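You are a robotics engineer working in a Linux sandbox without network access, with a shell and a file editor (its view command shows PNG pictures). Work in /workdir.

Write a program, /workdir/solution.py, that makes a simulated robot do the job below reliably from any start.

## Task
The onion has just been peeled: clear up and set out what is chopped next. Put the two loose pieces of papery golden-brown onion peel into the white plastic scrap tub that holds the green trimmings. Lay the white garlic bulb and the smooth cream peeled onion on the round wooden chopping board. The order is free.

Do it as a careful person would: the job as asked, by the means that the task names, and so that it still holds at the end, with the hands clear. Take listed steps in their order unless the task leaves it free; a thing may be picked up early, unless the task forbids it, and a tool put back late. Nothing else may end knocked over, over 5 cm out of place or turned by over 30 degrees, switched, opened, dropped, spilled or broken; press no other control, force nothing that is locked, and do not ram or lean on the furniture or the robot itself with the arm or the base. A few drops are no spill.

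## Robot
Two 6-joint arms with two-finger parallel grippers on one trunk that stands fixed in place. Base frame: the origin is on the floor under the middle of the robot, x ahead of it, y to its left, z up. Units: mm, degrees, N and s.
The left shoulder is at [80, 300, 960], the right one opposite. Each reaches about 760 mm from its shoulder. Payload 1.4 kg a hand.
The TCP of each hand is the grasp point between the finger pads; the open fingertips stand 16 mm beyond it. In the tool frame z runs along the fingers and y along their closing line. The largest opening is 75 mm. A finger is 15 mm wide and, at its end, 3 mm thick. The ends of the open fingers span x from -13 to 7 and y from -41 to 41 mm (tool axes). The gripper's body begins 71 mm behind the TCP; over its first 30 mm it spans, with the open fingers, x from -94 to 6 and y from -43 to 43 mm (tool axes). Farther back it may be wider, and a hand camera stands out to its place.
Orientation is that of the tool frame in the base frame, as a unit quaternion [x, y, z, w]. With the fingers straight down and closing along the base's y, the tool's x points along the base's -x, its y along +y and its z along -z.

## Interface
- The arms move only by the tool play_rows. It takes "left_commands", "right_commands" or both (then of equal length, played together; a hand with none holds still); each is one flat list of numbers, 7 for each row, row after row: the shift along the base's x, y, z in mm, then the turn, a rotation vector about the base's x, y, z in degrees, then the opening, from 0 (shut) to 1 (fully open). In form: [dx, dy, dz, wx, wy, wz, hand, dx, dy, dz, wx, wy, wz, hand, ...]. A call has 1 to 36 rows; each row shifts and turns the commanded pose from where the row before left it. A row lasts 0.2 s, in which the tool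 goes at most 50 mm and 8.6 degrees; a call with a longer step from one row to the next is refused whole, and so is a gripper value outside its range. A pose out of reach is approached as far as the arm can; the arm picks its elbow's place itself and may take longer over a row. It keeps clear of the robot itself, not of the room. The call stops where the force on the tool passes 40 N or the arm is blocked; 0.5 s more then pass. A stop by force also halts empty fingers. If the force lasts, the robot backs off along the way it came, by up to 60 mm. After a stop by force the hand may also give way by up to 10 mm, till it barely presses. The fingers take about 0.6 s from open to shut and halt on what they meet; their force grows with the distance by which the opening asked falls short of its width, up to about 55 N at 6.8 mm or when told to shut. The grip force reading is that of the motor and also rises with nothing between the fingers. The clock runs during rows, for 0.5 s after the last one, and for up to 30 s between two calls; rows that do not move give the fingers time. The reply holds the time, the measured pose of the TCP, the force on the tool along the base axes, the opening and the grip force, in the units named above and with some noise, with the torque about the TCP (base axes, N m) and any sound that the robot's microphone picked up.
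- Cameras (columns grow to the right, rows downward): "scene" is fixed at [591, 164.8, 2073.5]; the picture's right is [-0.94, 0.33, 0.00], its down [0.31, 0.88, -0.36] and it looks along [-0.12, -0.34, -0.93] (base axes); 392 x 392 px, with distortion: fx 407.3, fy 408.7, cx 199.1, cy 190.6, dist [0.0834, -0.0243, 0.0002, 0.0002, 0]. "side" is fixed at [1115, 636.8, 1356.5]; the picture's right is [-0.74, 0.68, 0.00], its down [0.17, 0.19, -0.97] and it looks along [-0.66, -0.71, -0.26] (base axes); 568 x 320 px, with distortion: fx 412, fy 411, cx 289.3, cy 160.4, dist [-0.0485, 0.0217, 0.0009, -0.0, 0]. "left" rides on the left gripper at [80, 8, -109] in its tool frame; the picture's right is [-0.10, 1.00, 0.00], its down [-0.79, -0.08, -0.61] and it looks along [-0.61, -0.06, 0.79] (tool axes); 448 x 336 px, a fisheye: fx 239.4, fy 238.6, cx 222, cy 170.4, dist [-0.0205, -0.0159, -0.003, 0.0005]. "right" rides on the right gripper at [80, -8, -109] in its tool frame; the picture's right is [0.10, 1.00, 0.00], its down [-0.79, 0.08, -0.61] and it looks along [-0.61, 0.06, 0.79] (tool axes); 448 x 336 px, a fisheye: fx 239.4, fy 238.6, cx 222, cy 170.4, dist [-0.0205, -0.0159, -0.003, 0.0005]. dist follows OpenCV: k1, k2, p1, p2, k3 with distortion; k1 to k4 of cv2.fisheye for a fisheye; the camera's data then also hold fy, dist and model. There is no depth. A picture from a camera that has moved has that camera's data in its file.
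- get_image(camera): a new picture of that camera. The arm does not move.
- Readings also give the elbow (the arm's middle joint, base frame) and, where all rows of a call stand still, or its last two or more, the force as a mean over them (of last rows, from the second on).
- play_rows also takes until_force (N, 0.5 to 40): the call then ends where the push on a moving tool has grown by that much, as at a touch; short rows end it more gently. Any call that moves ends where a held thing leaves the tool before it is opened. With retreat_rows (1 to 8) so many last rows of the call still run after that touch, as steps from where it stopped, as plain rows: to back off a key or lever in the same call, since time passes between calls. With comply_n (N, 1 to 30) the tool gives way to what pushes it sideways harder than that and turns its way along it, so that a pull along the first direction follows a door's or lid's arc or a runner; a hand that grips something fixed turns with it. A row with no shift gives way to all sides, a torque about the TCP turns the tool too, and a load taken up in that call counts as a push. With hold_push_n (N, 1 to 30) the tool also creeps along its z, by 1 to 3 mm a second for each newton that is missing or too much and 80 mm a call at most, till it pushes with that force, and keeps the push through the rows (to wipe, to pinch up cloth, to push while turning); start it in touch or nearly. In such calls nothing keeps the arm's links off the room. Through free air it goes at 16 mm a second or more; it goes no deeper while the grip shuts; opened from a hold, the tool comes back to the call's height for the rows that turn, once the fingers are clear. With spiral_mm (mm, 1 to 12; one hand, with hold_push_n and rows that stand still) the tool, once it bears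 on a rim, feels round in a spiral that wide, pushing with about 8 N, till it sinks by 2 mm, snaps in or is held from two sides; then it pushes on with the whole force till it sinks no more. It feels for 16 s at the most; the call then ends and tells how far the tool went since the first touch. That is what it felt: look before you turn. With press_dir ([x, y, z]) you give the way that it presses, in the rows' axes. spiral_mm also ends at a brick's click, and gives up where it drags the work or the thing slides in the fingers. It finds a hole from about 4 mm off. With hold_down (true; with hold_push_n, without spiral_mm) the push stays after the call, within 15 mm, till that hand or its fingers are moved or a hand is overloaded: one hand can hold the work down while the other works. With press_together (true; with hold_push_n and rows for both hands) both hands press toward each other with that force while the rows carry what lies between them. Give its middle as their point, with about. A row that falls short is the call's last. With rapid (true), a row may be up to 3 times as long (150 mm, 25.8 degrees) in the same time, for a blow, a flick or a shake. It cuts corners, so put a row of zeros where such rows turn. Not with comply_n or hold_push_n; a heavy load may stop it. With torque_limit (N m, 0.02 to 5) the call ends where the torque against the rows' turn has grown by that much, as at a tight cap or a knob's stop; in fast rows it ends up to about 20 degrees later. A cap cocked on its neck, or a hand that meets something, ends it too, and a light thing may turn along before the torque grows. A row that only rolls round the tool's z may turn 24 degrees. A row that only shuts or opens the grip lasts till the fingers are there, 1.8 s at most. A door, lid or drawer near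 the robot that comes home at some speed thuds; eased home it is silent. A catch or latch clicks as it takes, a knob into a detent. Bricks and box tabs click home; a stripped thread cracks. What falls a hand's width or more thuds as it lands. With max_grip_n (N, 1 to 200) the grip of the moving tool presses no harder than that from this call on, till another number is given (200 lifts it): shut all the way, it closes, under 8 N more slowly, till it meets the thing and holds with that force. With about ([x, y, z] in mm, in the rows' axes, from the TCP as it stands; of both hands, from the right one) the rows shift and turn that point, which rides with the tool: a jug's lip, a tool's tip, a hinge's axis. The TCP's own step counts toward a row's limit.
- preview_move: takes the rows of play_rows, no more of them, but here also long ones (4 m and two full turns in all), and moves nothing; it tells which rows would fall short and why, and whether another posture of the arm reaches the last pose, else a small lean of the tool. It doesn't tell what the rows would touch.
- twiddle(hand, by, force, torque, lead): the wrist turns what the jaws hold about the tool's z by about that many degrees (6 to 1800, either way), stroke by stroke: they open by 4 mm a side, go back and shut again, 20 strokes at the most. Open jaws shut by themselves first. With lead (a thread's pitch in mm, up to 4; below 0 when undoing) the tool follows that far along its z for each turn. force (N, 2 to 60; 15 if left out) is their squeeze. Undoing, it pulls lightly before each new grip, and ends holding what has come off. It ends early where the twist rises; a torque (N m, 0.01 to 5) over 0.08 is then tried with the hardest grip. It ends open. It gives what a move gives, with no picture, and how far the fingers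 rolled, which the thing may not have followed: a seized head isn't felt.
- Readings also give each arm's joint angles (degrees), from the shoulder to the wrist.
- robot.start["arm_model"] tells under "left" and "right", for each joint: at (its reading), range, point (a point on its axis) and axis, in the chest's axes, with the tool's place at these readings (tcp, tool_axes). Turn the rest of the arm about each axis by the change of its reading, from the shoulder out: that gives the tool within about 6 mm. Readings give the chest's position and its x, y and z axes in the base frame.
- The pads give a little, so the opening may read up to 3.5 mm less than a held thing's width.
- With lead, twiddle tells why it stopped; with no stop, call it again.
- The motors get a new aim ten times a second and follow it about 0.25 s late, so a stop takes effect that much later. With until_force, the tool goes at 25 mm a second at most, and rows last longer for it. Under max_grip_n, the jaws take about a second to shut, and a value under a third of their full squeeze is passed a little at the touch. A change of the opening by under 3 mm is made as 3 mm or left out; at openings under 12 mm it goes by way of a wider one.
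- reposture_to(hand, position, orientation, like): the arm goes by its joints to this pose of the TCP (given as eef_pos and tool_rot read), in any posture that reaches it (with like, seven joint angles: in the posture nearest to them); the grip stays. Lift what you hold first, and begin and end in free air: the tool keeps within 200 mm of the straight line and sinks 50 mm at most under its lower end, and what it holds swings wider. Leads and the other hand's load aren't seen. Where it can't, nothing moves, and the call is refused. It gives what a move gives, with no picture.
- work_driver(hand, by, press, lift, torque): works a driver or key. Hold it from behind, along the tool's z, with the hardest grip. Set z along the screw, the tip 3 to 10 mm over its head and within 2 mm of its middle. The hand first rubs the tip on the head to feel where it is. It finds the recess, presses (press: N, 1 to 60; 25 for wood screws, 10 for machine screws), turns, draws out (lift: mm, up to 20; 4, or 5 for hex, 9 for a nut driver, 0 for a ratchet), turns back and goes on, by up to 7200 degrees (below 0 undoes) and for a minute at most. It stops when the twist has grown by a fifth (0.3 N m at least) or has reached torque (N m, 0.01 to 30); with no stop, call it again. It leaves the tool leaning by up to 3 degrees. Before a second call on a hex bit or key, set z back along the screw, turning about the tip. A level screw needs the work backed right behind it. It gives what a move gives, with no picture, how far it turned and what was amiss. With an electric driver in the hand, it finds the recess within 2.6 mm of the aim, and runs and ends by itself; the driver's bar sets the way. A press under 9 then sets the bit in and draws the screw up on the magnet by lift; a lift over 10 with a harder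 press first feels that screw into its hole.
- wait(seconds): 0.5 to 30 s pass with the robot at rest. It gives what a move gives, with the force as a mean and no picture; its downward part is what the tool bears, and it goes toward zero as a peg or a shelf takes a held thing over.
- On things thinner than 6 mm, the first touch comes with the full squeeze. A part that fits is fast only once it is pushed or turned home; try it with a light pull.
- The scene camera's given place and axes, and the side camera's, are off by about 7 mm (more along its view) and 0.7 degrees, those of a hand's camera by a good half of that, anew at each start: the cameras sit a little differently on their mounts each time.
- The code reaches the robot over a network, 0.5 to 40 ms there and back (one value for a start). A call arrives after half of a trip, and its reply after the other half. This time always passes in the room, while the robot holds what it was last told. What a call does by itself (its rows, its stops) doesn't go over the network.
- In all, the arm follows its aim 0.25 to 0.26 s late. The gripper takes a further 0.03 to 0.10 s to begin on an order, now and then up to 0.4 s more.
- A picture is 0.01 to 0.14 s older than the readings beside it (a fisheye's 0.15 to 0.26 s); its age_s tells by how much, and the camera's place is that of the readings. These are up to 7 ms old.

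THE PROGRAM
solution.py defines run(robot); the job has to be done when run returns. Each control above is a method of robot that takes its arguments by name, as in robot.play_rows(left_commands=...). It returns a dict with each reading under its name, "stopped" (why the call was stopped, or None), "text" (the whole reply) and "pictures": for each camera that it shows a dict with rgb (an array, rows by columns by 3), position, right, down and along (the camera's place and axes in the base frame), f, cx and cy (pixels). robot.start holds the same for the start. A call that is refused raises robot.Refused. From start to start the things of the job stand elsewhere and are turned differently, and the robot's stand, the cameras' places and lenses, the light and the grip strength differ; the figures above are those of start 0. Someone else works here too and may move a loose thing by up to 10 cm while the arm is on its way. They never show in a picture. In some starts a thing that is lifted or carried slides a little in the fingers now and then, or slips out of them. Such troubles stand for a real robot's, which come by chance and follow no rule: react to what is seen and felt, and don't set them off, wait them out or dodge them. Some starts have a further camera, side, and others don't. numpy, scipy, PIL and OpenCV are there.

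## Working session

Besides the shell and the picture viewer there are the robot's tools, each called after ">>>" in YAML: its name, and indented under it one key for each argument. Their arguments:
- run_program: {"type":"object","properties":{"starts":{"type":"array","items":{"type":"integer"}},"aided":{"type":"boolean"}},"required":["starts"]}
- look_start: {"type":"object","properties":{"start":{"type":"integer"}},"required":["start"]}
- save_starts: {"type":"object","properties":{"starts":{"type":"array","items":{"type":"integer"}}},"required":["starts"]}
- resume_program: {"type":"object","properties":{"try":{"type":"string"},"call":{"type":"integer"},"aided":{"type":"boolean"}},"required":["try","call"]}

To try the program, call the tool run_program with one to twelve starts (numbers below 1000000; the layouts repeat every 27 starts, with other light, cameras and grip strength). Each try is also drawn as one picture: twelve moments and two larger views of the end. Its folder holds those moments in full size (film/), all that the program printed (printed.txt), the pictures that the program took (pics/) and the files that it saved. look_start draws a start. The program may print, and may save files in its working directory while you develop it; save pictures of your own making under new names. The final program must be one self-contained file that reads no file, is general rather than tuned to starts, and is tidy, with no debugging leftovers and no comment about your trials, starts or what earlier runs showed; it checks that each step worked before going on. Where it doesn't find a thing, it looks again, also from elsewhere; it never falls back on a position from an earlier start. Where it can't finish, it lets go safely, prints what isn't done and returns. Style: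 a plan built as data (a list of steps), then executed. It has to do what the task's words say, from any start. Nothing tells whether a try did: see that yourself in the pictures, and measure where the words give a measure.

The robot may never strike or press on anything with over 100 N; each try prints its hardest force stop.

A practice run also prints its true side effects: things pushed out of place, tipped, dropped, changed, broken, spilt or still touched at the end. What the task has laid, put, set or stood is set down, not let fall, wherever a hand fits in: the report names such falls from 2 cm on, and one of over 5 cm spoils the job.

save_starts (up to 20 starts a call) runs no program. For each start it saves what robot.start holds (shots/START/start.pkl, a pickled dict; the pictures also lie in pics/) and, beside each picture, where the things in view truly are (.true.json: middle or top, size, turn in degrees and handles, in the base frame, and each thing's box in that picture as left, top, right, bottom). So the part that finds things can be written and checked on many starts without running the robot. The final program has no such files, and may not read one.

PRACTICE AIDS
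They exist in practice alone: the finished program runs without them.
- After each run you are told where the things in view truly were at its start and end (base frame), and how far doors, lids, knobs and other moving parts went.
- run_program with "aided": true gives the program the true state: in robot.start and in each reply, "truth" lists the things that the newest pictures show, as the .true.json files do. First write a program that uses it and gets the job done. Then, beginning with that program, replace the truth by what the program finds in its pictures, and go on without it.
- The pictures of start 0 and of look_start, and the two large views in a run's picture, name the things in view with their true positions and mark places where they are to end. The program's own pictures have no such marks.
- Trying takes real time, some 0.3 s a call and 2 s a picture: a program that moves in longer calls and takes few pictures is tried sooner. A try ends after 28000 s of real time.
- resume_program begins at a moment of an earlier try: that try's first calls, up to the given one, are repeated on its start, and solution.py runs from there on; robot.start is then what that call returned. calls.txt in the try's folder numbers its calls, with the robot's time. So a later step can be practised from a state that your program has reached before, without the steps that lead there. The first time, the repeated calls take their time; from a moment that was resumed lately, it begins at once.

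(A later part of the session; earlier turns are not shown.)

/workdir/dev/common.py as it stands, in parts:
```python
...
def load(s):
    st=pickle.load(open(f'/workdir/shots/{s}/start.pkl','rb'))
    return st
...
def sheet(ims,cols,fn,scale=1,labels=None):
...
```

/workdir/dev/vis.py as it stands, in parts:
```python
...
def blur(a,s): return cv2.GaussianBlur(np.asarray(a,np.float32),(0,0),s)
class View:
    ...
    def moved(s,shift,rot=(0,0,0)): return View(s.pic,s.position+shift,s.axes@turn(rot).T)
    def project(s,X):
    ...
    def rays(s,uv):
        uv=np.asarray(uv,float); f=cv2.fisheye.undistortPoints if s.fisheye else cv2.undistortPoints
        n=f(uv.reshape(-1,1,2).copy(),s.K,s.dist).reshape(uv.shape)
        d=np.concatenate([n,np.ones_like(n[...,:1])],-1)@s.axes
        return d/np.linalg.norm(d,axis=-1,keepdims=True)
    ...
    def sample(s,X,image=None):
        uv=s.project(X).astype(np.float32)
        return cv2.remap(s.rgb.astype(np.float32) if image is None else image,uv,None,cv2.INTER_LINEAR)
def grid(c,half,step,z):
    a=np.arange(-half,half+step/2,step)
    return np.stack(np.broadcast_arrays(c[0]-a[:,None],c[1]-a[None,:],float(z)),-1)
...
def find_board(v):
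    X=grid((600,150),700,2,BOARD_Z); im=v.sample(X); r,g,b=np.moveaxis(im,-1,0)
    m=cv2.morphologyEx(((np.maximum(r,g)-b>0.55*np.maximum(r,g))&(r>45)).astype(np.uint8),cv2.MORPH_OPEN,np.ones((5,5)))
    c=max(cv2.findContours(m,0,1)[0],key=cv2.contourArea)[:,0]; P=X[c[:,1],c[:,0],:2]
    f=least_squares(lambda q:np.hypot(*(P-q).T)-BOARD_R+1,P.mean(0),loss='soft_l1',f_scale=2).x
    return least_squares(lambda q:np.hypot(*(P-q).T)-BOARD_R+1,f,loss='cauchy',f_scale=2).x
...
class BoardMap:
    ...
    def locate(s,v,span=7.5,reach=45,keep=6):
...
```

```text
truly, at the end (base frame, mm): onion peel middle [473.0, 227.0, 950.0], turned 38.0 degrees; scrap tub middle [435.0, -259.0, 952.0], turned -86.0 degrees; onion peel middle [588.0, 167.0, 951.0], turned 57.0 degrees; garlic bulb middle [420.0, 460.0, 936.0], turned -90.0 degrees; round chopping board middle [636.0, 300.0, 925.0], turned -155.0 degrees; peeled onion middle [512.0, 18.0, 936.0], turned -89.0 degrees; green onion trimming middle [433.0, -280.0, 916.0], turned -1.0 degrees; green onion trimming middle [418.0, -259.0, 916.0], turned 9.0 degrees; green onion trimming middle [422.0, -241.0, 916.0], turned -6.0 degrees; green onion trimming middle [462.0, -252.0, 916.0], turned -76.0 degrees; silicone spatula middle [475.0, 600.0, 916.0], turned 70.0 degrees; green onion trimming middle [460.0, 106.0, 912.0], turned -55.0 degrees; garlic chip middle [606.0, 216.0, 942.0], turned -72.0 degrees; salt shaker middle [600.0, 685.0, 954.0], turned -90.0 degrees
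truly, parts that move: dishwasher program dial turns from 0 (shut) to 240 (open) degrees: 0 at the start, 0 to 0 on the way, 0 at the end; dishwasher power button slides from 0 (shut) to 2 (open) mm: -0 at the start, -0 to -0 on the way, -0 at the end; dishwasher start button slides from 0 (shut) to 2 (open) mm: -0 at the start, -0 to -0 on the way, -0 at the end; left peninsula cupboard door turns from 0 (shut) to 108 (open) degrees: 0 at the start, 0 to 0 on the way, 0 at the end; kitchen scale tare button slides from 0 (shut) to 2 (open) mm: -0 at the start, -0 to -0 on the way, -0 at the end; hob front left knob turns from 0 (shut) to 160 (open) degrees: 0 at the start, 0 to 0 on the way, 0 at the end
left survey -5 450.0 1085.0 27.5 ray 39 d 251
left peel0 -10 440.0 1025.0 17.5 ray 30 d 178
left peel1 -14 530.0 1035.0 35.0 ray 48 d 191
left garlic 24 410.0 1025.0 15.0 ray 27 d 195
left onion -32 520.0 1025.0 32.5 ray 45 d 196
right tub 6 380.0 1070.0 17.5 ray 31 d 207
right other 53 580.0 1050.0 47.5 ray 68 d 332

start 6: the program ran to its end; ended at 47 s after 46 calls; force stops 0; side effects: none; picture: runs/005_start6/film.png
truly, at the start (base frame, mm): onion peel middle [526.0, 109.0, 950.0], turned -132.0 degrees; scrap tub middle [498.0, -349.0, 952.0], turned 173.0 degrees; onion peel middle [524.0, -9.0, 951.0], turned 14.0 degrees; garlic bulb middle [420.0, 260.0, 936.0], turned -90.0 degrees; round chopping board middle [636.0, 100.0, 925.0], turned -155.0 degrees; peeled onion middle [512.0, -182.0, 936.0], turned -89.0 degrees; dishwasher power button middle [392.0, 210.0, 771.0], slid to -0.0 (shut 0.0, open 2.0); dishwasher program dial middle [383.0, 150.0, 777.0], turned to 0.0 degrees (shut 0.0, open 240.0); green onion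 trimming middle [478.0, -343.0, 916.0], turned -102.0 degrees; green onion trimming middle [501.0, -333.0, 916.0], turned -92.0 degrees; green onion trimming middle [500.0, -376.0, 916.0], turned -177.0 degrees; green onion trimming middle [518.0, -339.0, 916.0], turned -107.0 degrees; dishwasher start button middle [392.0, -130.0, 771.0], slid to -0.0 (shut 0.0, open 2.0); silicone spatula middle [475.0, 400.0, 916.0], turned 70.0 degrees; green onion trimming middle [460.0, -94.0, 912.0], turned -55.0 degrees; salt shaker middle [600.0, 485.0, 954.0], turned -90.0 degrees
truly, at the end (base frame, mm): onion peel middle [526.0, 109.0, 950.0], turned -132.0 degrees; scrap tub middle [498.0, -349.0, 952.0], turned 173.0 degrees; onion peel middle [524.0, -9.0, 951.0], turned 14.0 degrees; garlic bulb middle [420.0, 260.0, 936.0], turned -90.0 degrees; round chopping board middle [636.0, 100.0, 925.0], turned -155.0 degrees; peeled onion middle [512.0, -182.0, 936.0], turned -89.0 degrees; silicone spatula middle [475.0, 400.0, 916.0], turned 70.0 degrees; green onion trimming middle [478.0, -343.0, 916.0], turned -102.0 degrees; green onion trimming middle [500.0, -376.0, 916.0], turned -177.0 degrees; green onion trimming middle [501.0, -333.0, 916.0], turned -92.0 degrees; green onion trimming middle [518.0, -339.0, 916.0], turned -107.0 degrees; salt shaker middle [600.0, 485.0, 954.0], turned -90.0 degrees; hob front left knob middle [540.0, 615.0, 930.0], turned to 0.0 degrees (shut 0.0, open 160.0); dishwasher program dial middle [383.0, 150.0, 777.0], turned to 0.0 degrees (shut 0.0, open 240.0); green onion trimming middle [460.0, -94.0, 912.0], turned -55.0 degrees; dishwasher start button middle [392.0, -130.0, 771.0], slid to -0.0 (shut 0.0, open 2.0)
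truly, parts that move: dishwasher power button slides from 0 (shut) to 2 (open) mm: -0 at the start, -0 to -0 on the way, -0 at the end; dishwasher program dial turns from 0 (shut) to 240 (open) degrees: 0 at the start, 0 to 0 on the way, 0 at the end; dishwasher start button slides from 0 (shut) to 2 (open) mm: -0 at the start, -0 to -0 on the way, -0 at the end; hob front left knob turns from 0 (shut) to 160 (open) degrees: 0 at the start, 0 to 0 on the way, 0 at the end; hob back left knob turns from 0 (shut) to 160 (open) degrees: 0 at the start, 0 to 0 on the way, 0 at the end
left survey -26 480.0 1085.0 35.0 ray 47 d 261
left peel0 -22 510.0 1025.0 30.0 ray 42 d 175
left garlic -6 380.0 1025.0 15.0 ray 27 d 194
right peel1 32 530.0 1035.0 35.0 ray 49 d 194
right onion 15 470.0 1025.0 22.5 ray 35 d 195
right tub -6 430.0 1080.0 25.0 ray 37 d 216
right other 41 500.0 1090.0 37.5 ray 52 d 302

start 9: the program ran to its end; ended at 49 s after 46 calls; force stops 0; side effects: none; picture: runs/005_start9/film.png
truly, at the start (base frame, mm): onion peel middle [483.0, 195.0, 950.0], turned -124.0 degrees; scrap tub middle [451.0, -158.0, 952.0], turned 15.0 degrees; onion peel middle [618.0, 252.0, 951.0], turned -9.0 degrees; garlic bulb middle [420.0, 460.0, 936.0], turned -90.0 degrees; round chopping board middle [636.0, 300.0, 925.0], turned -155.0 degrees; peeled onion middle [512.0, 18.0, 936.0], turned -89.0 degrees; dishwasher program dial middle [383.0, 350.0, 777.0], turned to 0.0 degrees (shut 0.0, open 240.0); dishwasher power button middle [392.0, 410.0, 771.0], slid to -0.0 (shut 0.0, open 2.0); green onion trimming middle [436.0, -174.0, 916.0], turned 95.0 degrees; green onion trimming middle [454.0, -175.0, 916.0], turned 110.0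 degrees; green onion trimming middle [439.0, -133.0, 916.0], turned 25.0 degrees; green onion trimming middle [472.0, -156.0, 916.0], turned 100.0 degrees; green onion trimming middle [460.0, 106.0, 912.0], turned -55.0 degrees; dishwasher start button middle [392.0, 70.0, 771.0], slid to -0.0 (shut 0.0, open 2.0); garlic chip middle [606.0, 216.0, 942.0], turned -72.0 degrees; silicone spatula middle [475.0, 600.0, 916.0], turned 70.0 degrees
truly, at the end (base frame, mm): onion peel middle [483.0, 195.0, 950.0], turned -124.0 degrees; scrap tub middle [451.0, -158.0, 952.0], turned 15.0 degrees; onion peel middle [618.0, 252.0, 951.0], turned -9.0 degrees; garlic bulb middle [420.0, 460.0, 936.0], turned -90.0 degrees; round chopping board middle [636.0, 300.0, 925.0], turned -155.0 degrees; peeled onion middle [512.0, 18.0, 936.0], turned -89.0 degrees; dishwasher program dial middle [383.0, 350.0, 777.0], turned to 0.0 degrees (shut 0.0, open 240.0); green onion trimming middle [436.0, -174.0, 916.0], turned 95.0 degrees; silicone spatula middle [475.0, 600.0, 916.0], turned 70.0 degrees; green onion trimming middle [454.0, -175.0, 916.0], turned 110.0 degrees; green onion trimming middle [472.0, -156.0, 916.0], turned 100.0 degrees; green onion trimming middle [439.0, -133.0, 916.0], turned 25.0 degrees; green onion trimming middle [460.0, 106.0, 912.0], turned -55.0 degrees; garlic chip middle [606.0, 216.0, 942.0], turned -72.0 degrees; salt shaker middle [600.0, 685.0, 954.0], turned -90.0 degrees
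truly, parts that move: dishwasher program dial turns from 0 (shut) to 240 (open) degrees: 0 at the start, 0 to 0 on the way, 0 at the end; dishwasher power button slides from 0 (shut) to 2 (open) mm: -0 at the start, -0 to -0 on the way, -0 at the end; dishwasher start button slides from 0 (shut) to 2 (open) mm: -0 at the start, -0 to -0 on the way, -0 at the end; kitchen scale tare button slides from 0 (shut) to 2 (open) mm: -0 at the start, -0 to -0 on the way, -0 at the end; hob front left knob turns from 0 (shut) to 160 (open) degrees: 0 at the start, 0 to 0 on the way, 0 at the end
left survey -5 450.0 1085.0 27.5 ray 39 d 251
left peel0 -14 450.0 1025.0 17.5 ray 31 d 182
left peel1 -5 550.0 1025.0 37.5 ray 51 d 179
left garlic 24 410.0 1025.0 15.0 ray 27 d 195
left onion -32 520.0 1025.0 32.5 ray 45 d 196
right tub 20 410.0 1080.0 22.5 ray 34 d 216
right other 53 580.0 1050.0 47.5 ray 68 d 332

start 11: the program ran to its end; ended at 46 s after 46 calls; force stops 0; side effects: none; picture: runs/005_start11/film.png
truly, at the start (base frame, mm): onion peel middle [544.0, -142.0, 950.0], turned -97.0 degrees; scrap tub middle [491.0, -621.0, 952.0], turned 10.0 degrees; onion peel middle [620.0, -229.0, 951.0], turned -90.0 degrees; garlic bulb middle [420.0, 60.0, 936.0], turned -90.0 degrees; round chopping board middle [636.0, -100.0, 925.0], turned -155.0 degrees; peeled onion middle [512.0, -382.0, 936.0], turned -89.0 degrees; dishwasher start button middle [392.0, -330.0, 771.0], slid to -0.0 (shut 0.0, open 2.0); silicone spatula middle [475.0, 200.0, 916.0], turned 70.0 degrees; hob front left knob middle [540.0, 415.0, 930.0], turned to 0.0 degrees (shut 0.0, open 160.0); dishwasher program dial middle [383.0, -50.0, 777.0], turned to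 0.0 degrees (shut 0.0, open 240.0); salt shaker middle [600.0, 285.0, 954.0], turned -90.0 degrees; dishwasher power button middle [392.0, 10.0, 771.0], slid to -0.0 (shut 0.0, open 2.0); green onion trimming middle [481.0, -595.0, 916.0], turned 19.0 degrees; hob back left knob middle [660.0, 415.0, 930.0], turned to 0.0 degrees (shut 0.0, open 160.0); green onion trimming middle [474.0, -636.0, 916.0], turned 90.0 degrees; green onion trimming middle [512.0, -621.0, 916.0], turned 95.0 degrees
truly, at the end (base frame, mm): onion peel middle [544.0, -142.0, 950.0], turned -97.0 degrees; scrap tub middle [491.0, -621.0, 952.0], turned 10.0 degrees; onion peel middle [620.0, -229.0, 951.0], turned -90.0 degrees; garlic bulb middle [420.0, 60.0, 936.0], turned -90.0 degrees; round chopping board middle [636.0, -100.0, 925.0], turned -155.0 degrees; peeled onion middle [512.0, -382.0, 936.0], turned -89.0 degrees; green onion trimming middle [460.0, -294.0, 912.0], turned -55.0 degrees; hob front left knob middle [540.0, 415.0, 930.0], turned to 0.0 degrees (shut 0.0, open 160.0); green onion trimming middle [481.0, -595.0, 916.0], turned 19.0 degrees; silicone spatula middle [475.0, 200.0, 916.0], turned 70.0 degrees; dishwasher start button middle [392.0, -330.0, 771.0], slid to -0.0 (shut 0.0, open 2.0); green onion trimming middle [474.0, -636.0, 916.0], turned 90.0 degrees; green onion trimming middle [492.0, -638.0, 916.0], turned 105.0 degrees; green onion trimming middle [512.0, -621.0, 916.0], turned 95.0 degrees; salt shaker middle [600.0, 285.0, 954.0], turned -90.0 degrees; frying pan middle [531.0, 635.0, 1001.0], turned 152.0 degrees
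truly, parts that move: dishwasher start button slides from 0 (shut) to 2 (open) mm: -0 at the start, -0 to -0 on the way, -0 at the end; hob front left knob turns from 0 (shut) to 160 (open) degrees: 0 at the start, 0 to 0 on the way, 0 at the end; dishwasher program dial turns from 0 (shut) to 240 (open) degrees: 0 at the start, 0 to 0 on the way, 0 at the end; dishwasher power button slides from 0 (shut) to 2 (open) mm: -0 at the start, -0 to -0 on the way, -0 at the end; hob back left knob turns from 0 (shut) to 160 (open) degrees: 0 at the start, 0 to 0 on the way, 0 at the end
left garlic -34 440.0 1025.0 17.5 ray 31 d 197
left other -41 500.0 1090.0 37.5 ray 52 d 302
right survey 18 460.0 1085.0 30.0 ray 43 d 258
right peel0 18 510.0 1025.0 30.0 ray 44 d 178
right peel1 7 550.0 1025.0 37.5 ray 52 d 183
right onion -10 460.0 1025.0 20.0 ray 34 d 199
right tub -37 500.0 1070.0 35.0 ray 49 d 218

start 12: the program ran to its end; ended at 47 s after 46 calls; force stops 0; side effects: none; picture: runs/005_start12/film.png
truly, at the start (base frame, mm): onion peel middle [492.0, 112.0, 950.0], turned 155.0 degrees; scrap tub middle [483.0, -395.0, 952.0], turned 137.0 degrees; onion peel middle [542.0, 21.0, 951.0], turned 135.0 degrees; garlic bulb middle [420.0, 310.0, 936.0], turned -90.0 degrees; round chopping board middle [636.0, 150.0, 925.0], turned -155.0 degrees; peeled onion middle [512.0, -132.0, 936.0], turned -89.0 degrees; dishwasher power button middle [392.0, 260.0, 771.0], slid to -0.0 (shut 0.0, open 2.0); dishwasher program dial middle [383.0, 200.0, 777.0], turned to 0.0 degrees (shut 0.0, open 240.0); green onion trimming middle [470.0, -378.0, 916.0], turned -138.0 degrees; green onion trimming middle [468.0, -418.0, 916.0], turned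 147.0 degrees; green onion trimming middle [495.0, -384.0, 916.0], turned -128.0 degrees; green onion trimming middle [505.0, -399.0, 916.0], turned -143.0 degrees; silicone spatula middle [475.0, 450.0, 916.0], turned 70.0 degrees; dishwasher start button middle [392.0, -80.0, 771.0], slid to -0.0 (shut 0.0, open 2.0); green onion trimming middle [460.0, -44.0, 912.0], turned -55.0 degrees; salt shaker middle [600.0, 535.0, 954.0], turned -90.0 degrees
truly, at the end (base frame, mm): onion peel middle [492.0, 112.0, 950.0], turned 155.0 degrees; scrap tub middle [483.0, -395.0, 952.0], turned 137.0 degrees; onion peel middle [542.0, 21.0, 951.0], turned 135.0 degrees; garlic bulb middle [420.0, 310.0, 936.0], turned -90.0 degrees; round chopping board middle [636.0, 150.0, 925.0], turned -155.0 degrees; peeled onion middle [512.0, -132.0, 936.0], turned -89.0 degrees; green onion trimming middle [468.0, -418.0, 916.0], turned 147.0 degrees; green onion trimming middle [470.0, -378.0, 916.0], turned -138.0 degrees; silicone spatula middle [475.0, 450.0, 916.0], turned 70.0 degrees; green onion trimming middle [495.0, -384.0, 916.0], turned -128.0 degrees; green onion trimming middle [505.0, -399.0, 916.0], turned -143.0 degrees; dishwasher power button middle [392.0, 260.0, 771.0], slid to -0.0 (shut 0.0, open 2.0); salt shaker middle [600.0, 535.0, 954.0], turned -90.0 degrees; dishwasher program dial middle [383.0, 200.0, 777.0], turned to 0.0 degrees (shut 0.0, open 240.0); hob front left knob middle [540.0, 665.0, 930.0], turned to 0.0 degrees (shut 0.0, open 160.0); green onion trimming middle [460.0, -44.0, 912.0], turned -55.0 degrees
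truly, parts that move: dishwasher power button slides from 0 (shut) to 2 (open) mm: -0 at the start, -0 to -0 on the way, -0 at the end; dishwasher program dial turns from 0 (shut) to 240 (open) degrees: 0 at the start, 0 to 0 on the way, 0 at the end; dishwasher start button slides from 0 (shut) to 2 (open) mm: -0 at the start, -0 to -0 on the way, -0 at the end; hob front left knob turns from 0 (shut) to 160 (open) degrees: 0 at the start, 0 to 0 on the way, 0 at the end
left survey -21 460.0 1085.0 30.0 ray 44 d 265
left peel0 -24 480.0 1025.0 25.0 ray 38 d 178
left peel1 -30 550.0 1025.0 37.5 ray 51 d 177
left garlic 2 380.0 1025.0 12.5 ray 25 d 196
right onion 20 480.0 1025.0 25.0 ray 38 d 196
right tub -13 430.0 1070.0 22.5 ray 35 d 206
right other 45 520.0 1080.0 40.0 ray 56 d 305

start 15: the program ran to its end; ended at 47 s after 46 calls; force stops 0; side effects: none; picture: runs/005_start15/film.png
truly, at the start (base frame, mm): onion peel middle [543.0, 267.0, 950.0], turned -89.0 degrees; scrap tub middle [447.0, -133.0, 952.0], turned -33.0 degrees; onion peel middle [618.0, 371.0, 951.0], turned -148.0 degrees; garlic bulb middle [420.0, 560.0, 936.0], turned -90.0 degrees; round chopping board middle [636.0, 400.0, 925.0], turned -155.0 degrees; peeled onion middle [512.0, 118.0, 936.0], turned -89.0 degrees; green onion trimming middle [460.0, 206.0, 912.0], turned -55.0 degrees; dishwasher start button middle [392.0, 170.0, 771.0], slid to -0.0 (shut 0.0, open 2.0); dishwasher program dial middle [383.0, 450.0, 777.0], turned to 0.0 degrees (shut 0.0, open 240.0); green onion trimming middle [437.0, -146.0, 916.0], turned 62.0 degrees; green onion trimming middle [425.0, -132.0, 916.0], turned 47.0 degrees; green onion trimming middle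 [462.0, -148.0, 916.0], turned 52.0 degrees; green onion trimming middle [457.0, -108.0, 916.0], turned -23.0 degrees; dishwasher power button middle [392.0, 510.0, 771.0], slid to -0.0 (shut 0.0, open 2.0); garlic chip middle [606.0, 316.0, 942.0], turned -72.0 degrees; kitchen scale tare button middle [604.0, -575.0, 929.0], slid to -0.0 (shut 0.0, open 2.0)
truly, at the end (base frame, mm): onion peel middle [543.0, 267.0, 950.0], turned -89.0 degrees; scrap tub middle [447.0, -133.0, 952.0], turned -33.0 degrees; onion peel middle [618.0, 371.0, 951.0], turned -148.0 degrees; garlic bulb middle [420.0, 560.0, 936.0], turned -90.0 degrees; round chopping board middle [636.0, 400.0, 925.0], turned -155.0 degrees; peeled onion middle [512.0, 118.0, 936.0], turned -89.0 degrees; green onion trimming middle [460.0, 206.0, 912.0], turned -55.0 degrees; green onion trimming middle [437.0, -146.0, 916.0], turned 62.0 degrees; green onion trimming middle [425.0, -132.0, 916.0], turned 47.0 degrees; green onion trimming middle [462.0, -148.0, 916.0], turned 52.0 degrees; garlic chip middle [606.0, 316.0, 942.0], turned -72.0 degrees; green onion trimming middle [457.0, -108.0, 916.0], turned -23.0 degrees; silicone spatula middle [475.0, 700.0, 916.0], turned 70.0 degrees; kitchen scale middle [690.0, -520.0, 919.0], turned -90.0 degrees
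truly, parts that move: dishwasher start button slides from 0 (shut) to 2 (open) mm: -0 at the start, -0 to -0 on the way, -0 at the end; dishwasher program dial turns from 0 (shut) to 240 (open) degrees: 0 at the start, 0 to 0 on the way, 0 at the end; dishwasher power button slides from 0 (shut) to 2 (open) mm: -0 at the start, -0 to -0 on the way, -0 at the end; kitchen scale tare button slides from 0 (shut) to 2 (open) mm: -0 at the start, -0 to -0 on the way, -0 at the end; hob front left knob turns from 0 (shut) to 160 (open) degrees: 0 at the start, 0 to 0 on the way, 0 at the end
left survey 7 450.0 1085.0 27.5 ray 40 d 253
left peel0 -4 490.0 1025.0 27.5 ray 41 d 177
left peel1 7 550.0 1025.0 37.5 ray 52 d 181
left garlic 36 450.0 1025.0 17.5 ray 31 d 198
left onion -22 480.0 1035.0 25.0 ray 38 d 207
right tub 23 410.0 1080.0 22.5 ray 36 d 219
right other 57 550.0 1090.0 47.5 ray 69 d 451

start 18: the program ran to its end; ended at 51 s after 46 calls; force stops 0; side effects: none; picture: runs/005_start18/film.png
truly, at the start (base frame, mm): onion peel middle [459.0, 248.0, 950.0], turned -59.0 degrees; scrap tub middle [450.0, -255.0, 952.0], turned -39.0 degrees; onion peel middle [620.0, 171.0, 951.0], turned -90.0 degrees; garlic bulb middle [420.0, 460.0, 936.0], turned -90.0 degrees; round chopping board middle [636.0, 300.0, 925.0], turned -155.0 degrees; peeled onion middle [512.0, 18.0, 936.0], turned -89.0 degrees; dishwasher program dial middle [383.0, 350.0, 777.0], turned to 0.0 degrees (shut 0.0, open 240.0); dishwasher power button middle [392.0, 410.0, 771.0], slid to -0.0 (shut 0.0, open 2.0); green onion trimming middle [438.0, -267.0, 916.0], turned 56.0 degrees; green onion trimming middle [428.0, -252.0, 916.0], turned 41.0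 degrees; green onion trimming middle [464.0, -271.0, 916.0], turned 46.0 degrees; green onion trimming middle [463.0, -231.0, 916.0], turned -29.0 degrees; green onion trimming middle [460.0, 106.0, 912.0], turned -55.0 degrees; dishwasher start button middle [392.0, 70.0, 771.0], slid to -0.0 (shut 0.0, open 2.0); garlic chip middle [606.0, 216.0, 942.0], turned -72.0 degrees; silicone spatula middle [475.0, 600.0, 916.0], turned 70.0 degrees
truly, at the end (base frame, mm): onion peel middle [459.0, 248.0, 950.0], turned -59.0 degrees; scrap tub middle [450.0, -255.0, 952.0], turned -39.0 degrees; onion peel middle [620.0, 171.0, 951.0], turned -90.0 degrees; garlic bulb middle [420.0, 460.0, 936.0], turned -90.0 degrees; round chopping board middle [636.0, 300.0, 925.0], turned -155.0 degrees; peeled onion middle [512.0, 18.0, 936.0], turned -89.0 degrees; green onion trimming middle [438.0, -267.0, 916.0], turned 56.0 degrees; green onion trimming middle [428.0, -252.0, 916.0], turned 41.0 degrees; green onion trimming middle [464.0, -271.0, 916.0], turned 46.0 degrees; green onion trimming middle [463.0, -231.0, 916.0], turned -29.0 degrees; silicone spatula middle [475.0, 600.0, 916.0], turned 70.0 degrees; green onion trimming middle [460.0, 106.0, 912.0], turned -55.0 degrees; garlic chip middle [606.0, 216.0, 942.0], turned -72.0 degrees; salt shaker middle [600.0, 685.0, 954.0], turned -90.0 degrees
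truly, parts that move: dishwasher program dial turns from 0 (shut) to 240 (open) degrees: 0 at the start, 0 to 0 on the way, 0 at the end; dishwasher power button slides from 0 (shut) to 2 (open) mm: -0 at the start, -0 to -0 on the way, -0 at the end; dishwasher start button slides from 0 (shut) to 2 (open) mm: -0 at the start, -0 to -0 on the way, -0 at the end; left peninsula cupboard door turns from 0 (shut) to 108 (open) degrees: 0 at the start, 0 to 0 on the way, 0 at the end; kitchen scale tare button slides from 0 (shut) to 2 (open) mm: -0 at the start, -0 to -0 on the way, -0 at the end; hob front left knob turns from 0 (shut) to 160 (open) degrees: 0 at the start, 0 to 0 on the way, 0 at the end
left survey -5 450.0 1085.0 27.5 ray 39 d 251
left peel0 -7 420.0 1025.0 15.0 ray 29 d 182
left peel1 -13 560.0 1025.0 40.0 ray 54 d 180
left garlic 24 410.0 1025.0 15.0 ray 27 d 195
left onion -32 520.0 1025.0 32.5 ray 45 d 196
right tub 7 390.0 1080.0 20.0 ray 32 d 216
right other 53 580.0 1050.0 47.5 ray 68 d 332

start 21: the program ran to its end; ended at 48 s after 46 calls; force stops 0; side effects: none; picture: runs/005_start21/film.png
truly, at the start (base frame, mm): onion peel middle [484.0, 189.0, 950.0], turned -20.0 degrees; scrap tub middle [465.0, -197.0, 952.0], turned -56.0 degrees; onion peel middle [603.0, 276.0, 951.0], turned 133.0 degrees; garlic bulb middle [420.0, 460.0, 936.0], turned -90.0 degrees; round chopping board middle [636.0, 300.0, 925.0], turned -155.0 degrees; peeled onion middle [512.0, 18.0, 936.0], turned -89.0 degrees; dishwasher program dial middle [383.0, 350.0, 777.0], turned to 0.0 degrees (shut 0.0, open 240.0); green onion trimming middle [450.0, -205.0, 916.0], turned 39.0 degrees; green onion trimming middle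 [445.0, -188.0, 916.0], turned 24.0 degrees; dishwasher power button middle [392.0, 410.0, 771.0], slid to -0.0 (shut 0.0, open 2.0); green onion trimming middle [473.0, -217.0, 916.0], turned 29.0 degrees; green onion trimming middle [484.0, -178.0, 916.0], turned -46.0 degrees; green onion trimming middle [460.0, 106.0, 912.0], turned -55.0 degrees; dishwasher start button middle [392.0, 70.0, 771.0], slid to -0.0 (shut 0.0, open 2.0); garlic chip middle [606.0, 216.0, 942.0], turned -72.0 degrees; silicone spatula middle [475.0, 600.0, 916.0], turned 70.0 degrees
truly, at the end (base frame, mm): onion peel middle [484.0, 189.0, 950.0], turned -20.0 degrees; scrap tub middle [465.0, -197.0, 952.0], turned -56.0 degrees; onion peel middle [603.0, 276.0, 951.0], turned 133.0 degrees; garlic bulb middle [420.0, 460.0, 936.0], turned -90.0 degrees; round chopping board middle [636.0, 300.0, 925.0], turned -155.0 degrees; peeled onion middle [512.0, 18.0, 936.0], turned -89.0 degrees; green onion trimming middle [450.0, -205.0, 916.0], turned 39.0 degrees; green onion trimming middle [473.0, -217.0, 916.0], turned 29.0 degrees; green onion trimming middle [445.0, -188.0, 916.0], turned 24.0 degrees; silicone spatula middle [475.0, 600.0, 916.0], turned 70.0 degrees; green onion trimming middle [484.0, -178.0, 916.0], turned -46.0 degrees; green onion trimming middle [460.0, 106.0, 912.0], turned -55.0 degrees; garlic chip middle [606.0, 216.0, 942.0], turned -72.0 degrees; salt shaker middle [600.0, 685.0, 954.0], turned -90.0 degrees
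truly, parts that move: dishwasher program dial turns from 0 (shut) to 240 (open) degrees: 0 at the start, 0 to 0 on the way, 0 at the end; dishwasher power button slides from 0 (shut) to 2 (open) mm: -0 at the start, -0 to -0 on the way, -0 at the end; dishwasher start button slides from 0 (shut) to 2 (open) mm: -0 at the start, -0 to -0 on the way, -0 at the end; left peninsula cupboard door turns from 0 (shut) to 108 (open) degrees: 0 at the start, 0 to 0 on the way, 0 at the end; hob front left knob turns from 0 (shut) to 160 (open) degrees: 0 at the start, 0 to 0 on the way, 0 at the end; kitchen scale tare button slides from 0 (shut) to 2 (open) mm: -0 at the start, -0 to -0 on the way, -0 at the end
left survey -5 450.0 1085.0 27.5 ray 39 d 251
left peel0 -15 450.0 1025.0 17.5 ray 32 d 183
left peel1 -3 530.0 1035.0 35.0 ray 48 d 190
left garlic 24 410.0 1025.0 15.0 ray 27 d 195
left onion -32 520.0 1025.0 32.5 ray 45 d 196
right tub 14 410.0 1080.0 22.5 ray 35 d 217
right other 53 580.0 1050.0 47.5 ray 68 d 332

start 25: the program ran to its end; ended at 48 s after 46 calls; force stops 0; side effects: none; picture: runs/005_start25/film.png
truly, at the start (base frame, mm): onion peel middle [455.0, 63.0, 950.0], turned -67.0 degrees; scrap tub middle [491.0, -393.0, 952.0], turned -120.0 degrees; onion peel middle [509.0, -31.0, 951.0], turned 131.0 degrees; garlic bulb middle [420.0, 260.0, 936.0], turned -90.0 degrees; round chopping board middle [636.0, 100.0, 925.0], turned -155.0 degrees; peeled onion middle [512.0, -182.0, 936.0], turned -89.0 degrees; dishwasher power button middle [392.0, 210.0, 771.0], slid to -0.0 (shut 0.0, open 2.0); dishwasher program dial middle [383.0, 150.0, 777.0], turned to 0.0 degrees (shut 0.0, open 240.0); green onion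 trimming middle [477.0, -383.0, 916.0], turned -25.0 degrees; green onion trimming middle [477.0, -409.0, 916.0], turned -35.0 degrees; dishwasher start button middle [392.0, -130.0, 771.0], slid to -0.0 (shut 0.0, open 2.0); green onion trimming middle [517.0, -402.0, 916.0], turned -111.0 degrees; green onion trimming middle [460.0, -94.0, 912.0], turned -55.0 degrees; silicone spatula middle [475.0, 400.0, 916.0], turned 70.0 degrees; garlic chip middle [606.0, 16.0, 942.0], turned -72.0 degrees; salt shaker middle [600.0, 485.0, 954.0], turned -90.0 degrees
truly, at the end (base frame, mm): onion peel middle [455.0, 63.0, 950.0], turned -67.0 degrees; scrap tub middle [491.0, -393.0, 952.0], turned -120.0 degrees; onion peel middle [509.0, -31.0, 951.0], turned 131.0 degrees; garlic bulb middle [420.0, 260.0, 936.0], turned -90.0 degrees; round chopping board middle [636.0, 100.0, 925.0], turned -155.0 degrees; peeled onion middle [512.0, -182.0, 936.0], turned -89.0 degrees; green onion trimming middle [477.0, -409.0, 916.0], turned -35.0 degrees; green onion trimming middle [477.0, -383.0, 916.0], turned -25.0 degrees; silicone spatula middle [475.0, 400.0, 916.0], turned 70.0 degrees; green onion trimming middle [490.0, -371.0, 916.0], turned -40.0 degrees; green onion trimming middle [517.0, -402.0, 916.0], turned -111.0 degrees; salt shaker middle [600.0, 485.0, 954.0], turned -90.0 degrees; hob front left knob middle [540.0, 615.0, 930.0], turned to 0.0 degrees (shut 0.0, open 160.0); dishwasher power button middle [392.0, 210.0, 771.0], slid to -0.0 (shut 0.0, open 2.0); green onion trimming middle [460.0, -94.0, 912.0], turned -55.0 degrees; dishwasher program dial middle [383.0, 150.0, 777.0], turned to 0.0 degrees (shut 0.0, open 240.0)
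truly, parts that move: dishwasher power button slides from 0 (shut) to 2 (open) mm: -0 at the start, -0 to -0 on the way, -0 at the end; dishwasher program dial turns from 0 (shut) to 240 (open) degrees: 0 at the start, 0 to 0 on the way, 0 at the end; dishwasher start button slides from 0 (shut) to 2 (open) mm: -0 at the start, -0 to -0 on the way, -0 at the end; hob front left knob turns from 0 (shut) to 160 (open) degrees: 0 at the start, 0 to 0 on the way, 0 at the end
left survey -26 480.0 1085.0 35.0 ray 47 d 261
left peel0 -31 470.0 1025.0 22.5 ray 36 d 180
left garlic -6 380.0 1025.0 15.0 ray 27 d 194
right peel1 31 520.0 1025.0 32.5 ray 46 d 179
right onion 15 470.0 1025.0 22.5 ray 35 d 195
right tub -12 430.0 1080.0 25.0 ray 37 d 216
right other 41 500.0 1090.0 37.5 ray 52 d 302
```

```bash
cd /workdir/dev; cat > t_reg2.py <<'E'
from common import *
from vis import *
import time,sys,os
cv2.setNumThreads(1)
np.set_printoptions(precision=1,suppress=True,linewidth=200)
for d in sys.argv[1:]:
    st,log=pickle.load(open(d+'/log.pkl','rb'))
    sc=View(log[0][2]['pictures']['scene']); T=log[0][2]['truth']; b=[t['centre'] for t in T if 'board' in t['name']][0]
    sc=sc.moved(np.r_[b[:2]-find_board(sc),0]); M=BoardMap(sc); out={}; s=d+'\n'
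    for t,c,r in log[1:]:
        if c=='scene': continue
        v=View(r['pictures'][c]); f=M.locate(v); m=f[1]
        tcp=lambda v:v.position+np.array([0,-2.7,135.4])@v.axes
        out.setdefault(t,[]).append((c,v,m,f,r['arm']))
        if len(out[t])==2 or t=='other':
            s+=f'  {c[0]} {t}: none' if m is None else '  %s %s %.2f %d '%(c[0],t,f[0],f[2])+str(Ro.from_matrix(m.axes.T@v.axes).as_rotvec(degrees=True))+str(tcp(m)-tcp(v))
            s+='\n'
    pickle.dump((sc,T,out),open(d+'/reg.pkl','wb')); open(d+'/reg.txt','w').write(s)
E
ls -d ../runs/005_* | OMP_NUM_THREADS=1 xargs -P2 -n1 python3 t_reg2.py; cat ../runs/005_start{0,2,3,6,11,15}/reg.txt
```

```text
../runs/005_start0
  l survey 0.72 155 [ 2.6 -3.7 -1.4][ 2.6 -6.9  4.7]
  l garlic 0.48 105 [ 2.8 -2.7 -2.6][ 8.  -2.1  3.5]
  r peel0 0.59 144 [-2.8  0.3  3.5][ 1.9 -4.4 -4.7]
  r peel1 0.69 132 [-3.   0.6  3.3][-0.2 -3.8 -5.5]
  r onion 0.70 94 [-1.   1.4  3.6][-1.1 -0.6 -1.3]
  r tub: none
  r other 0.72 179 [-3.  -0.2  3.3][ 1.3 -3.4 -4.6]
../runs/005_start2
  l survey 0.74 182 [ 0.3 -1.1  1.9][-2.3 -3.8  1.2]
  l peel0 0.71 163 [ 0.5 -1.1  1.8][-0.5 -4.4  2.3]
  l peel1 0.62 144 [ 0.6 -1.3  1.9][-1.7 -3.9  1.8]
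  l garlic 0.68 139 [ 0.9 -0.8  1.7][ 1.5 -2.6  1.6]
  l onion 0.95 86 [ 0.1 -1.3  1.9][-3.6 -4.  -0. ]
  r tub 0.53 95 [ 0.6 -0.9 -1. ][-2.1  2.   2.5]
  r other 0.58 175 [ 0.2 -0.3 -0.5][-0.5 -2.1 -3.2]
../runs/005_start3
  l survey 0.75 177 [-0.2 -3.6 -3.9][-4.1 -4.1  5.5]
  l peel0 0.60 165 [-0.  -3.6 -3.9][-4.  -2.3  6.1]
  l garlic 0.46 126 [-1.  -3.5 -3.8][-0.1 -2.8  3.9]
  r peel1 0.61 175 [1.1 2.  0.4][ 0.4 -4.4 -7.8]
  r onion 0.55 107 [ 2.   1.7 -0.5][ 0.4 -1.2 -3.8]
  r tub 0.49 127 [ 2.8  0.5 -0.7][ 0.8  3.1 -1.5]
  r other 0.72 199 [0.4 2.3 0.3][ 0.7 -5.9 -8.2]
../runs/005_start6
  l survey 0.81 170 [ 3.1  0.8 -4.5][ 5.   6.7 -2.5]
  l peel0 0.59 143 [ 2.5  1.2 -4.6][ 4.3  7.2 -1.4]
  l garlic 0.59 99 [ 0.4  1.9 -5. ][3.1 3.7 2.6]
  r peel1 0.65 189 [-1.7 -0.2 -0.6][ 4.6 -0.4  0.1]
  r onion 0.61 100 [-1.5  0.2 -0.4][ 6.1 -0.   1.2]
  r tub 0.77 125 [-1.   0.6 -0.4][ 6.2 -0.2  1.4]
  r other 0.76 207 [-1.5 -0.4 -0.6][ 4.  -0.8  0.7]
../runs/005_start11
  l garlic 0.52 119 [0.7 1.7 3.5][ 2.4  9.4 -2.7]
  l other 0.63 188 [0.3 2.6 3. ][ 2.8 11.4 -6.5]
  r survey 0.79 192 [-1.6  0.1  0.3][ 0.  -1.8 -2. ]
  r peel0 0.68 166 [-1.7  0.2  0.3][ 0.2 -1.  -2.5]
  r peel1 0.69 125 [-1.4  0.5  0.2][-0.4  0.2 -3.2]
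  r onion 0.71 121 [-1.1  0.8  0.5][-0.7  1.1 -1. ]
  r tub: none
../runs/005_start15
  l survey 0.74 180 [-0.2 -1.5  2.5][0.8 2.  3.9]
  l peel0 0.62 127 [-0.3 -1.5  2.6][0.8 1.3 4.4]
  l peel1 0.75 139 [-0.7 -1.3  2.5][-0.3  1.3  3.4]
  l garlic 0.64 108 [ 0.4 -1.2  2.6][2.  2.3 2.1]
  l onion 0.73 119 [-0.4 -1.7  2.6][0.9 2.  6.4]
  r tub 0.35 71 [-1.6 -1.2  0.7][6.7 2.8 3.5]
  r other 0.48 173 [-1.5 -1.9 -0.1][ 4.1  0.8 -0.5]
```

```bash
cd /workdir/dev; cat > peel.py <<'E'
from vis import *
def relief(views,centre,half,floor):
    """3-D points of what stands above the floor, from each view in turn"""
    def prep(v):
        g=np.log(blur(v.rgb,0.7)+10); return g-0.85*blur(g,5)
    B=[prep(v) for v in views]; zs=floor+np.arange(-4,45,2.); out=[]
    for i,ref in enumerate(views):
        box=ref.project(grid(centre,half,half/2,floor+12)).reshape(-1,2)
        lo=np.maximum(box.min(0),0).astype(int); hi=np.minimum(box.max(0),[ref.rgb.shape[1],175]).astype(int)
        uv=np.stack(np.meshgrid(np.arange(lo[0],hi[0]),np.arange(lo[1],hi[1])),-1); cut=(slice(lo[1],hi[1]),slice(lo[0],hi[0]))
        d=ref.rays(uv); d=(d/np.minimum(d[...,2:],-1e-3)); C=[]
        for z in zs:
            X=ref.position+d*(z-ref.position[2])
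            e=[blur(np.minimum(np.abs(v.sample(X,b)-B[i][cut])@np.array([1,1,.3],np.float32),0.25),1.6) for v,b in zip(views,B) if v is not ref]
            C.append(0.5*np.mean(e,0)+0.5*np.min(e,0))
        C=np.array(C); k=C.argmin(0); flat=C[1:4].min(0)
        X=ref.position+d*(zs[k]-ref.position[2])[...,None]
        out.append((X,C.min(0),flat,ref.rgb[cut]))
    return out
E
cat > t_p1.py <<'E'
from common import *
from peel import *
import sys
ims=[]
for d in sorted(glob.glob('../runs/005_*')):
    sc,T,out=pickle.load(open(d+'/reg.pkl','rb'))
    for i,t in enumerate([t for t in T if t['name']=='onion peel']):
        if (t['tilt']>0)!=(sys.argv[1]=='B'): continue
        V=[o[2] for o in out['peel%d'%i]]; c=np.array(t['centre']); R=relief(V,c,70,940)
        G=grid(c,50,0.5,950); top=np.zeros((201,201,3),np.uint8)
        for X,best,flat,rgb in R:
            m=(flat>1.6*best+0.012)&(X[...,2]>944)&(rgb[...,0]>rgb[...,1])
            P=X[m]; ij=np.round((c[:2]-P[:,:2])*2+100).astype(int); col=cv2.applyColorMap(np.clip((P[:,2]-940)/35*255,0,255).astype(np.uint8)[:,None],cv2.COLORMAP_TURBO)[:,0,::-1]
            for (a,b),k in zip(ij,col): cv2.circle(top,(int(b),int(a)),1,tuple(int(x) for x in k),-1)
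        cv2.ellipse(top,(100,100),(62,41),-90-t['yaw'],0,360,(255,255,255),1)
        ims+=[sc.sample(G).astype(np.uint8),V[1].sample(G).astype(np.uint8),top]
sheet(ims,9,'/tmp/%s.png'%sys.argv[1],0.9)
E
python3 t_p1.py B; python3 t_p1.py G; python3 -c "
import cv2,numpy as np
cv2.imwrite('/tmp/a.png',np.vstack([cv2.imread('/tmp/B.png'),cv2.imread('/tmp/G.png')]))"
```

```text
(no output)
```

View /tmp/a.png

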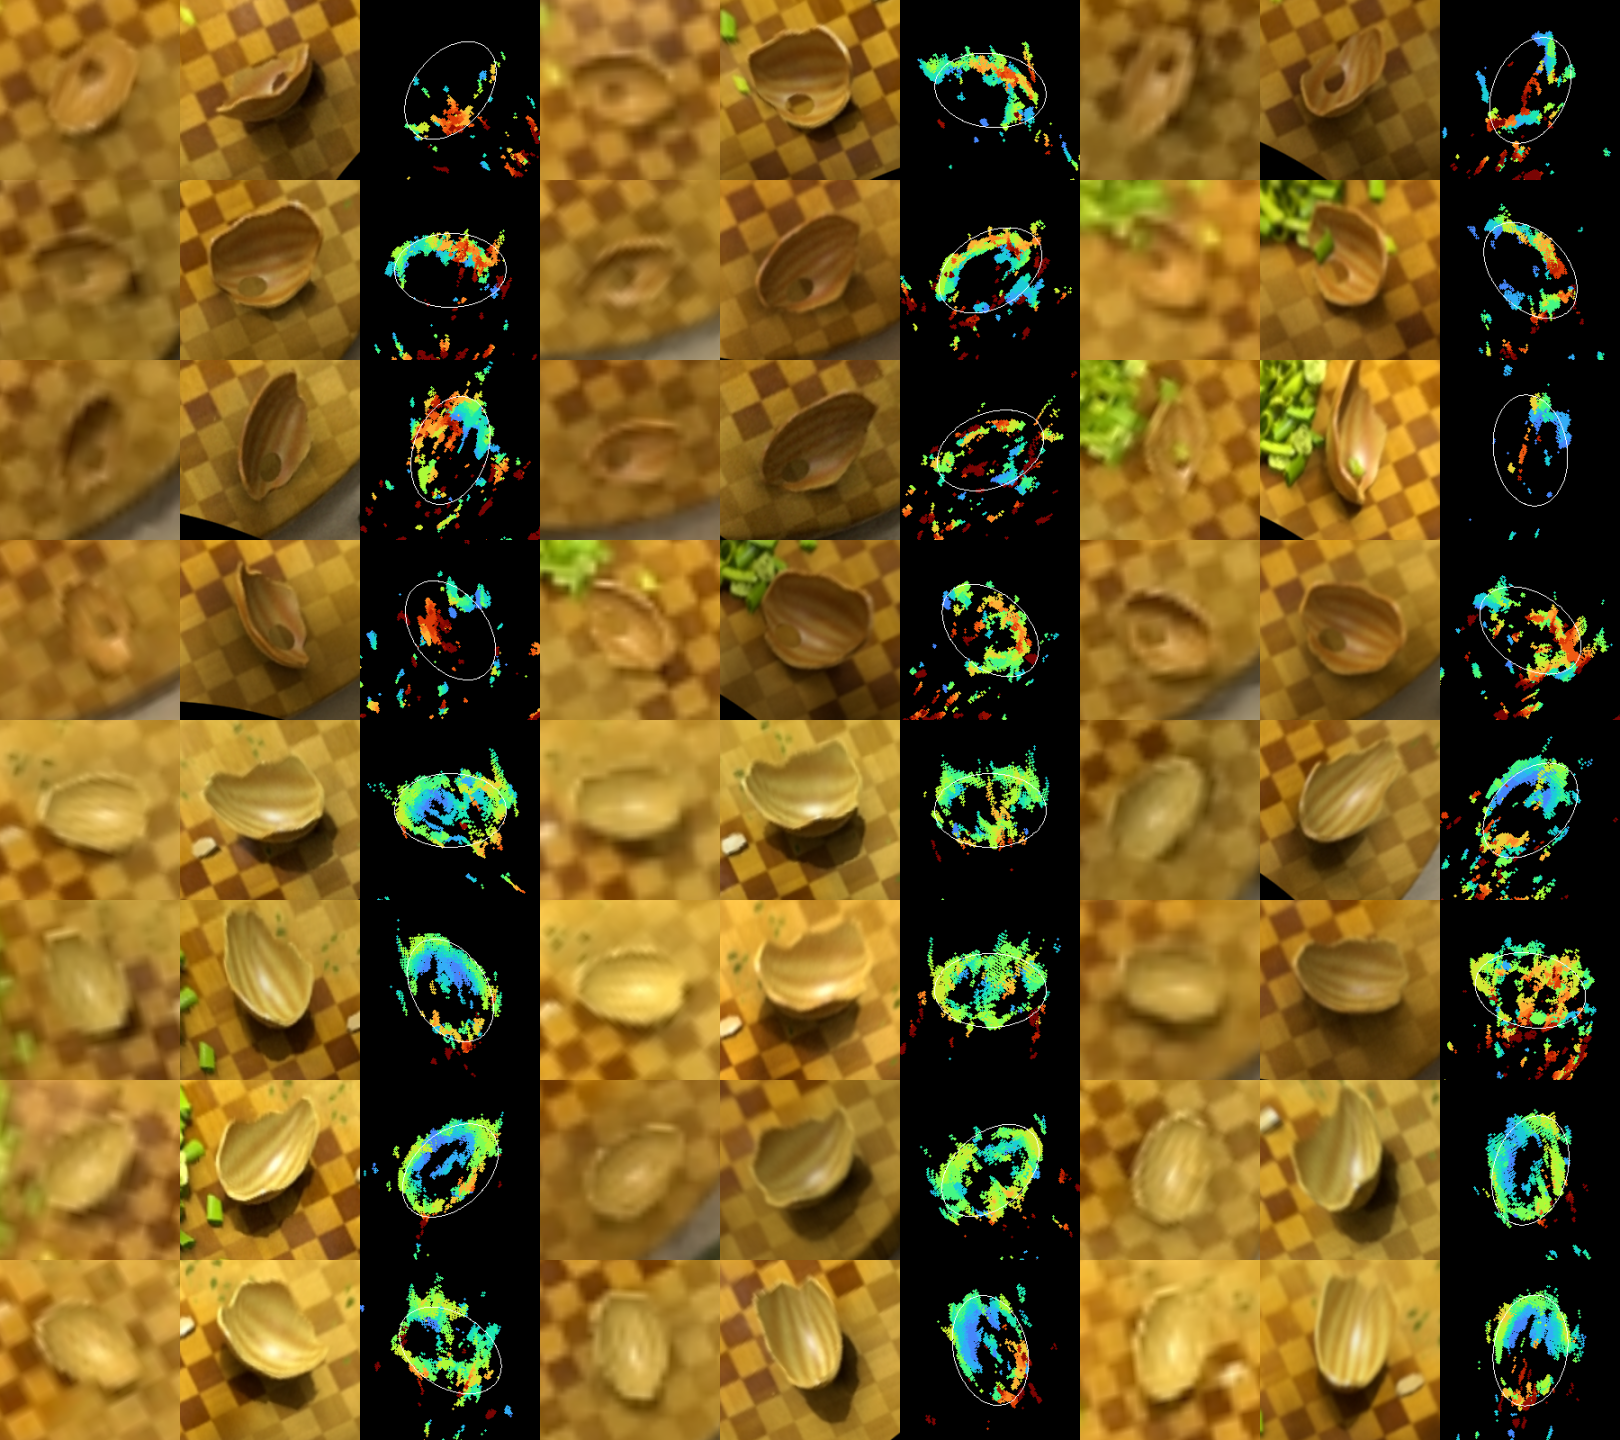

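```bash
cd /workdir/dev; cat > peel2.py <<'E'
from vis import *
def seen(v,X):
    uv=v.project(X); h,w=v.rgb.shape[:2]
    return (uv[...,0]>2)&(uv[...,0]<w-3)&(uv[...,1]>2)&(uv[...,1]<(135 if v.fisheye else h-3))
def discord(a,b,X,step=1.,soft=(0.9,0.9),win=2.0):
    """log-odds that two views do not show the same flat surface"""
    w=(seen(a,X)&seen(b,X)).astype(np.float32); G=[]
    for v,s in zip((a,b),soft):
        g=np.log(blur(v.sample(X),s/step)+12)
        G.append(np.stack([cv2.Sobel(g,-1,1,0),cv2.Sobel(g,-1,0,1)],-1)/(8*step)*np.array([1,1,.5])[:,None])
    w=cv2.erode(w,np.ones((5,5)))
    diff=blur(((G[0]-G[1])**2).sum((-1,-2)),win/step); tot=blur((G[0]**2+G[1]**2).sum((-1,-2)),win/step)
    return diff,tot,w
E
cat > t_p2.py <<'E'
from common import *
from peel2 import *
import sys
ims=[]
for d in sorted(glob.glob('../runs/005_*')):
    sc,T,out=pickle.load(open(d+'/reg.pkl','rb'))
    for i,t in enumerate([t for t in T if t['name']=='onion peel']):
        if not t['tilt']>0: continue
        V=[o[2] for o in out['peel%d'%i]]; c=np.array(t['centre'])
        X=grid(c,70,1,940); ims.append(V[1].sample(X).astype(np.uint8))
        for a,b,soft in [(V[0],V[1],(.9,.9)),(V[0],V[2],(.9,.9)),(V[1],out['survey'][1][2],(1.2,.9)),(V[1],sc,(2.2,1.0))]:
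            diff,tot,w=discord(a,b,X,1,soft); L=(diff-0.3*tot)/(tot+0.012**2)*w
            im=np.stack([np.clip(L*500,0,255),0*L,np.clip(-L*800,0,255)],-1).astype(np.uint8)
            cv2.ellipse(im,(70,70),(31,20),-90-t['yaw'],0,360,(255,255,255),1); ims.append(im)
sheet(ims,10,'/tmp/a.png',1.1)
E
python3 t_p2.py
```

```text
(no output)
```

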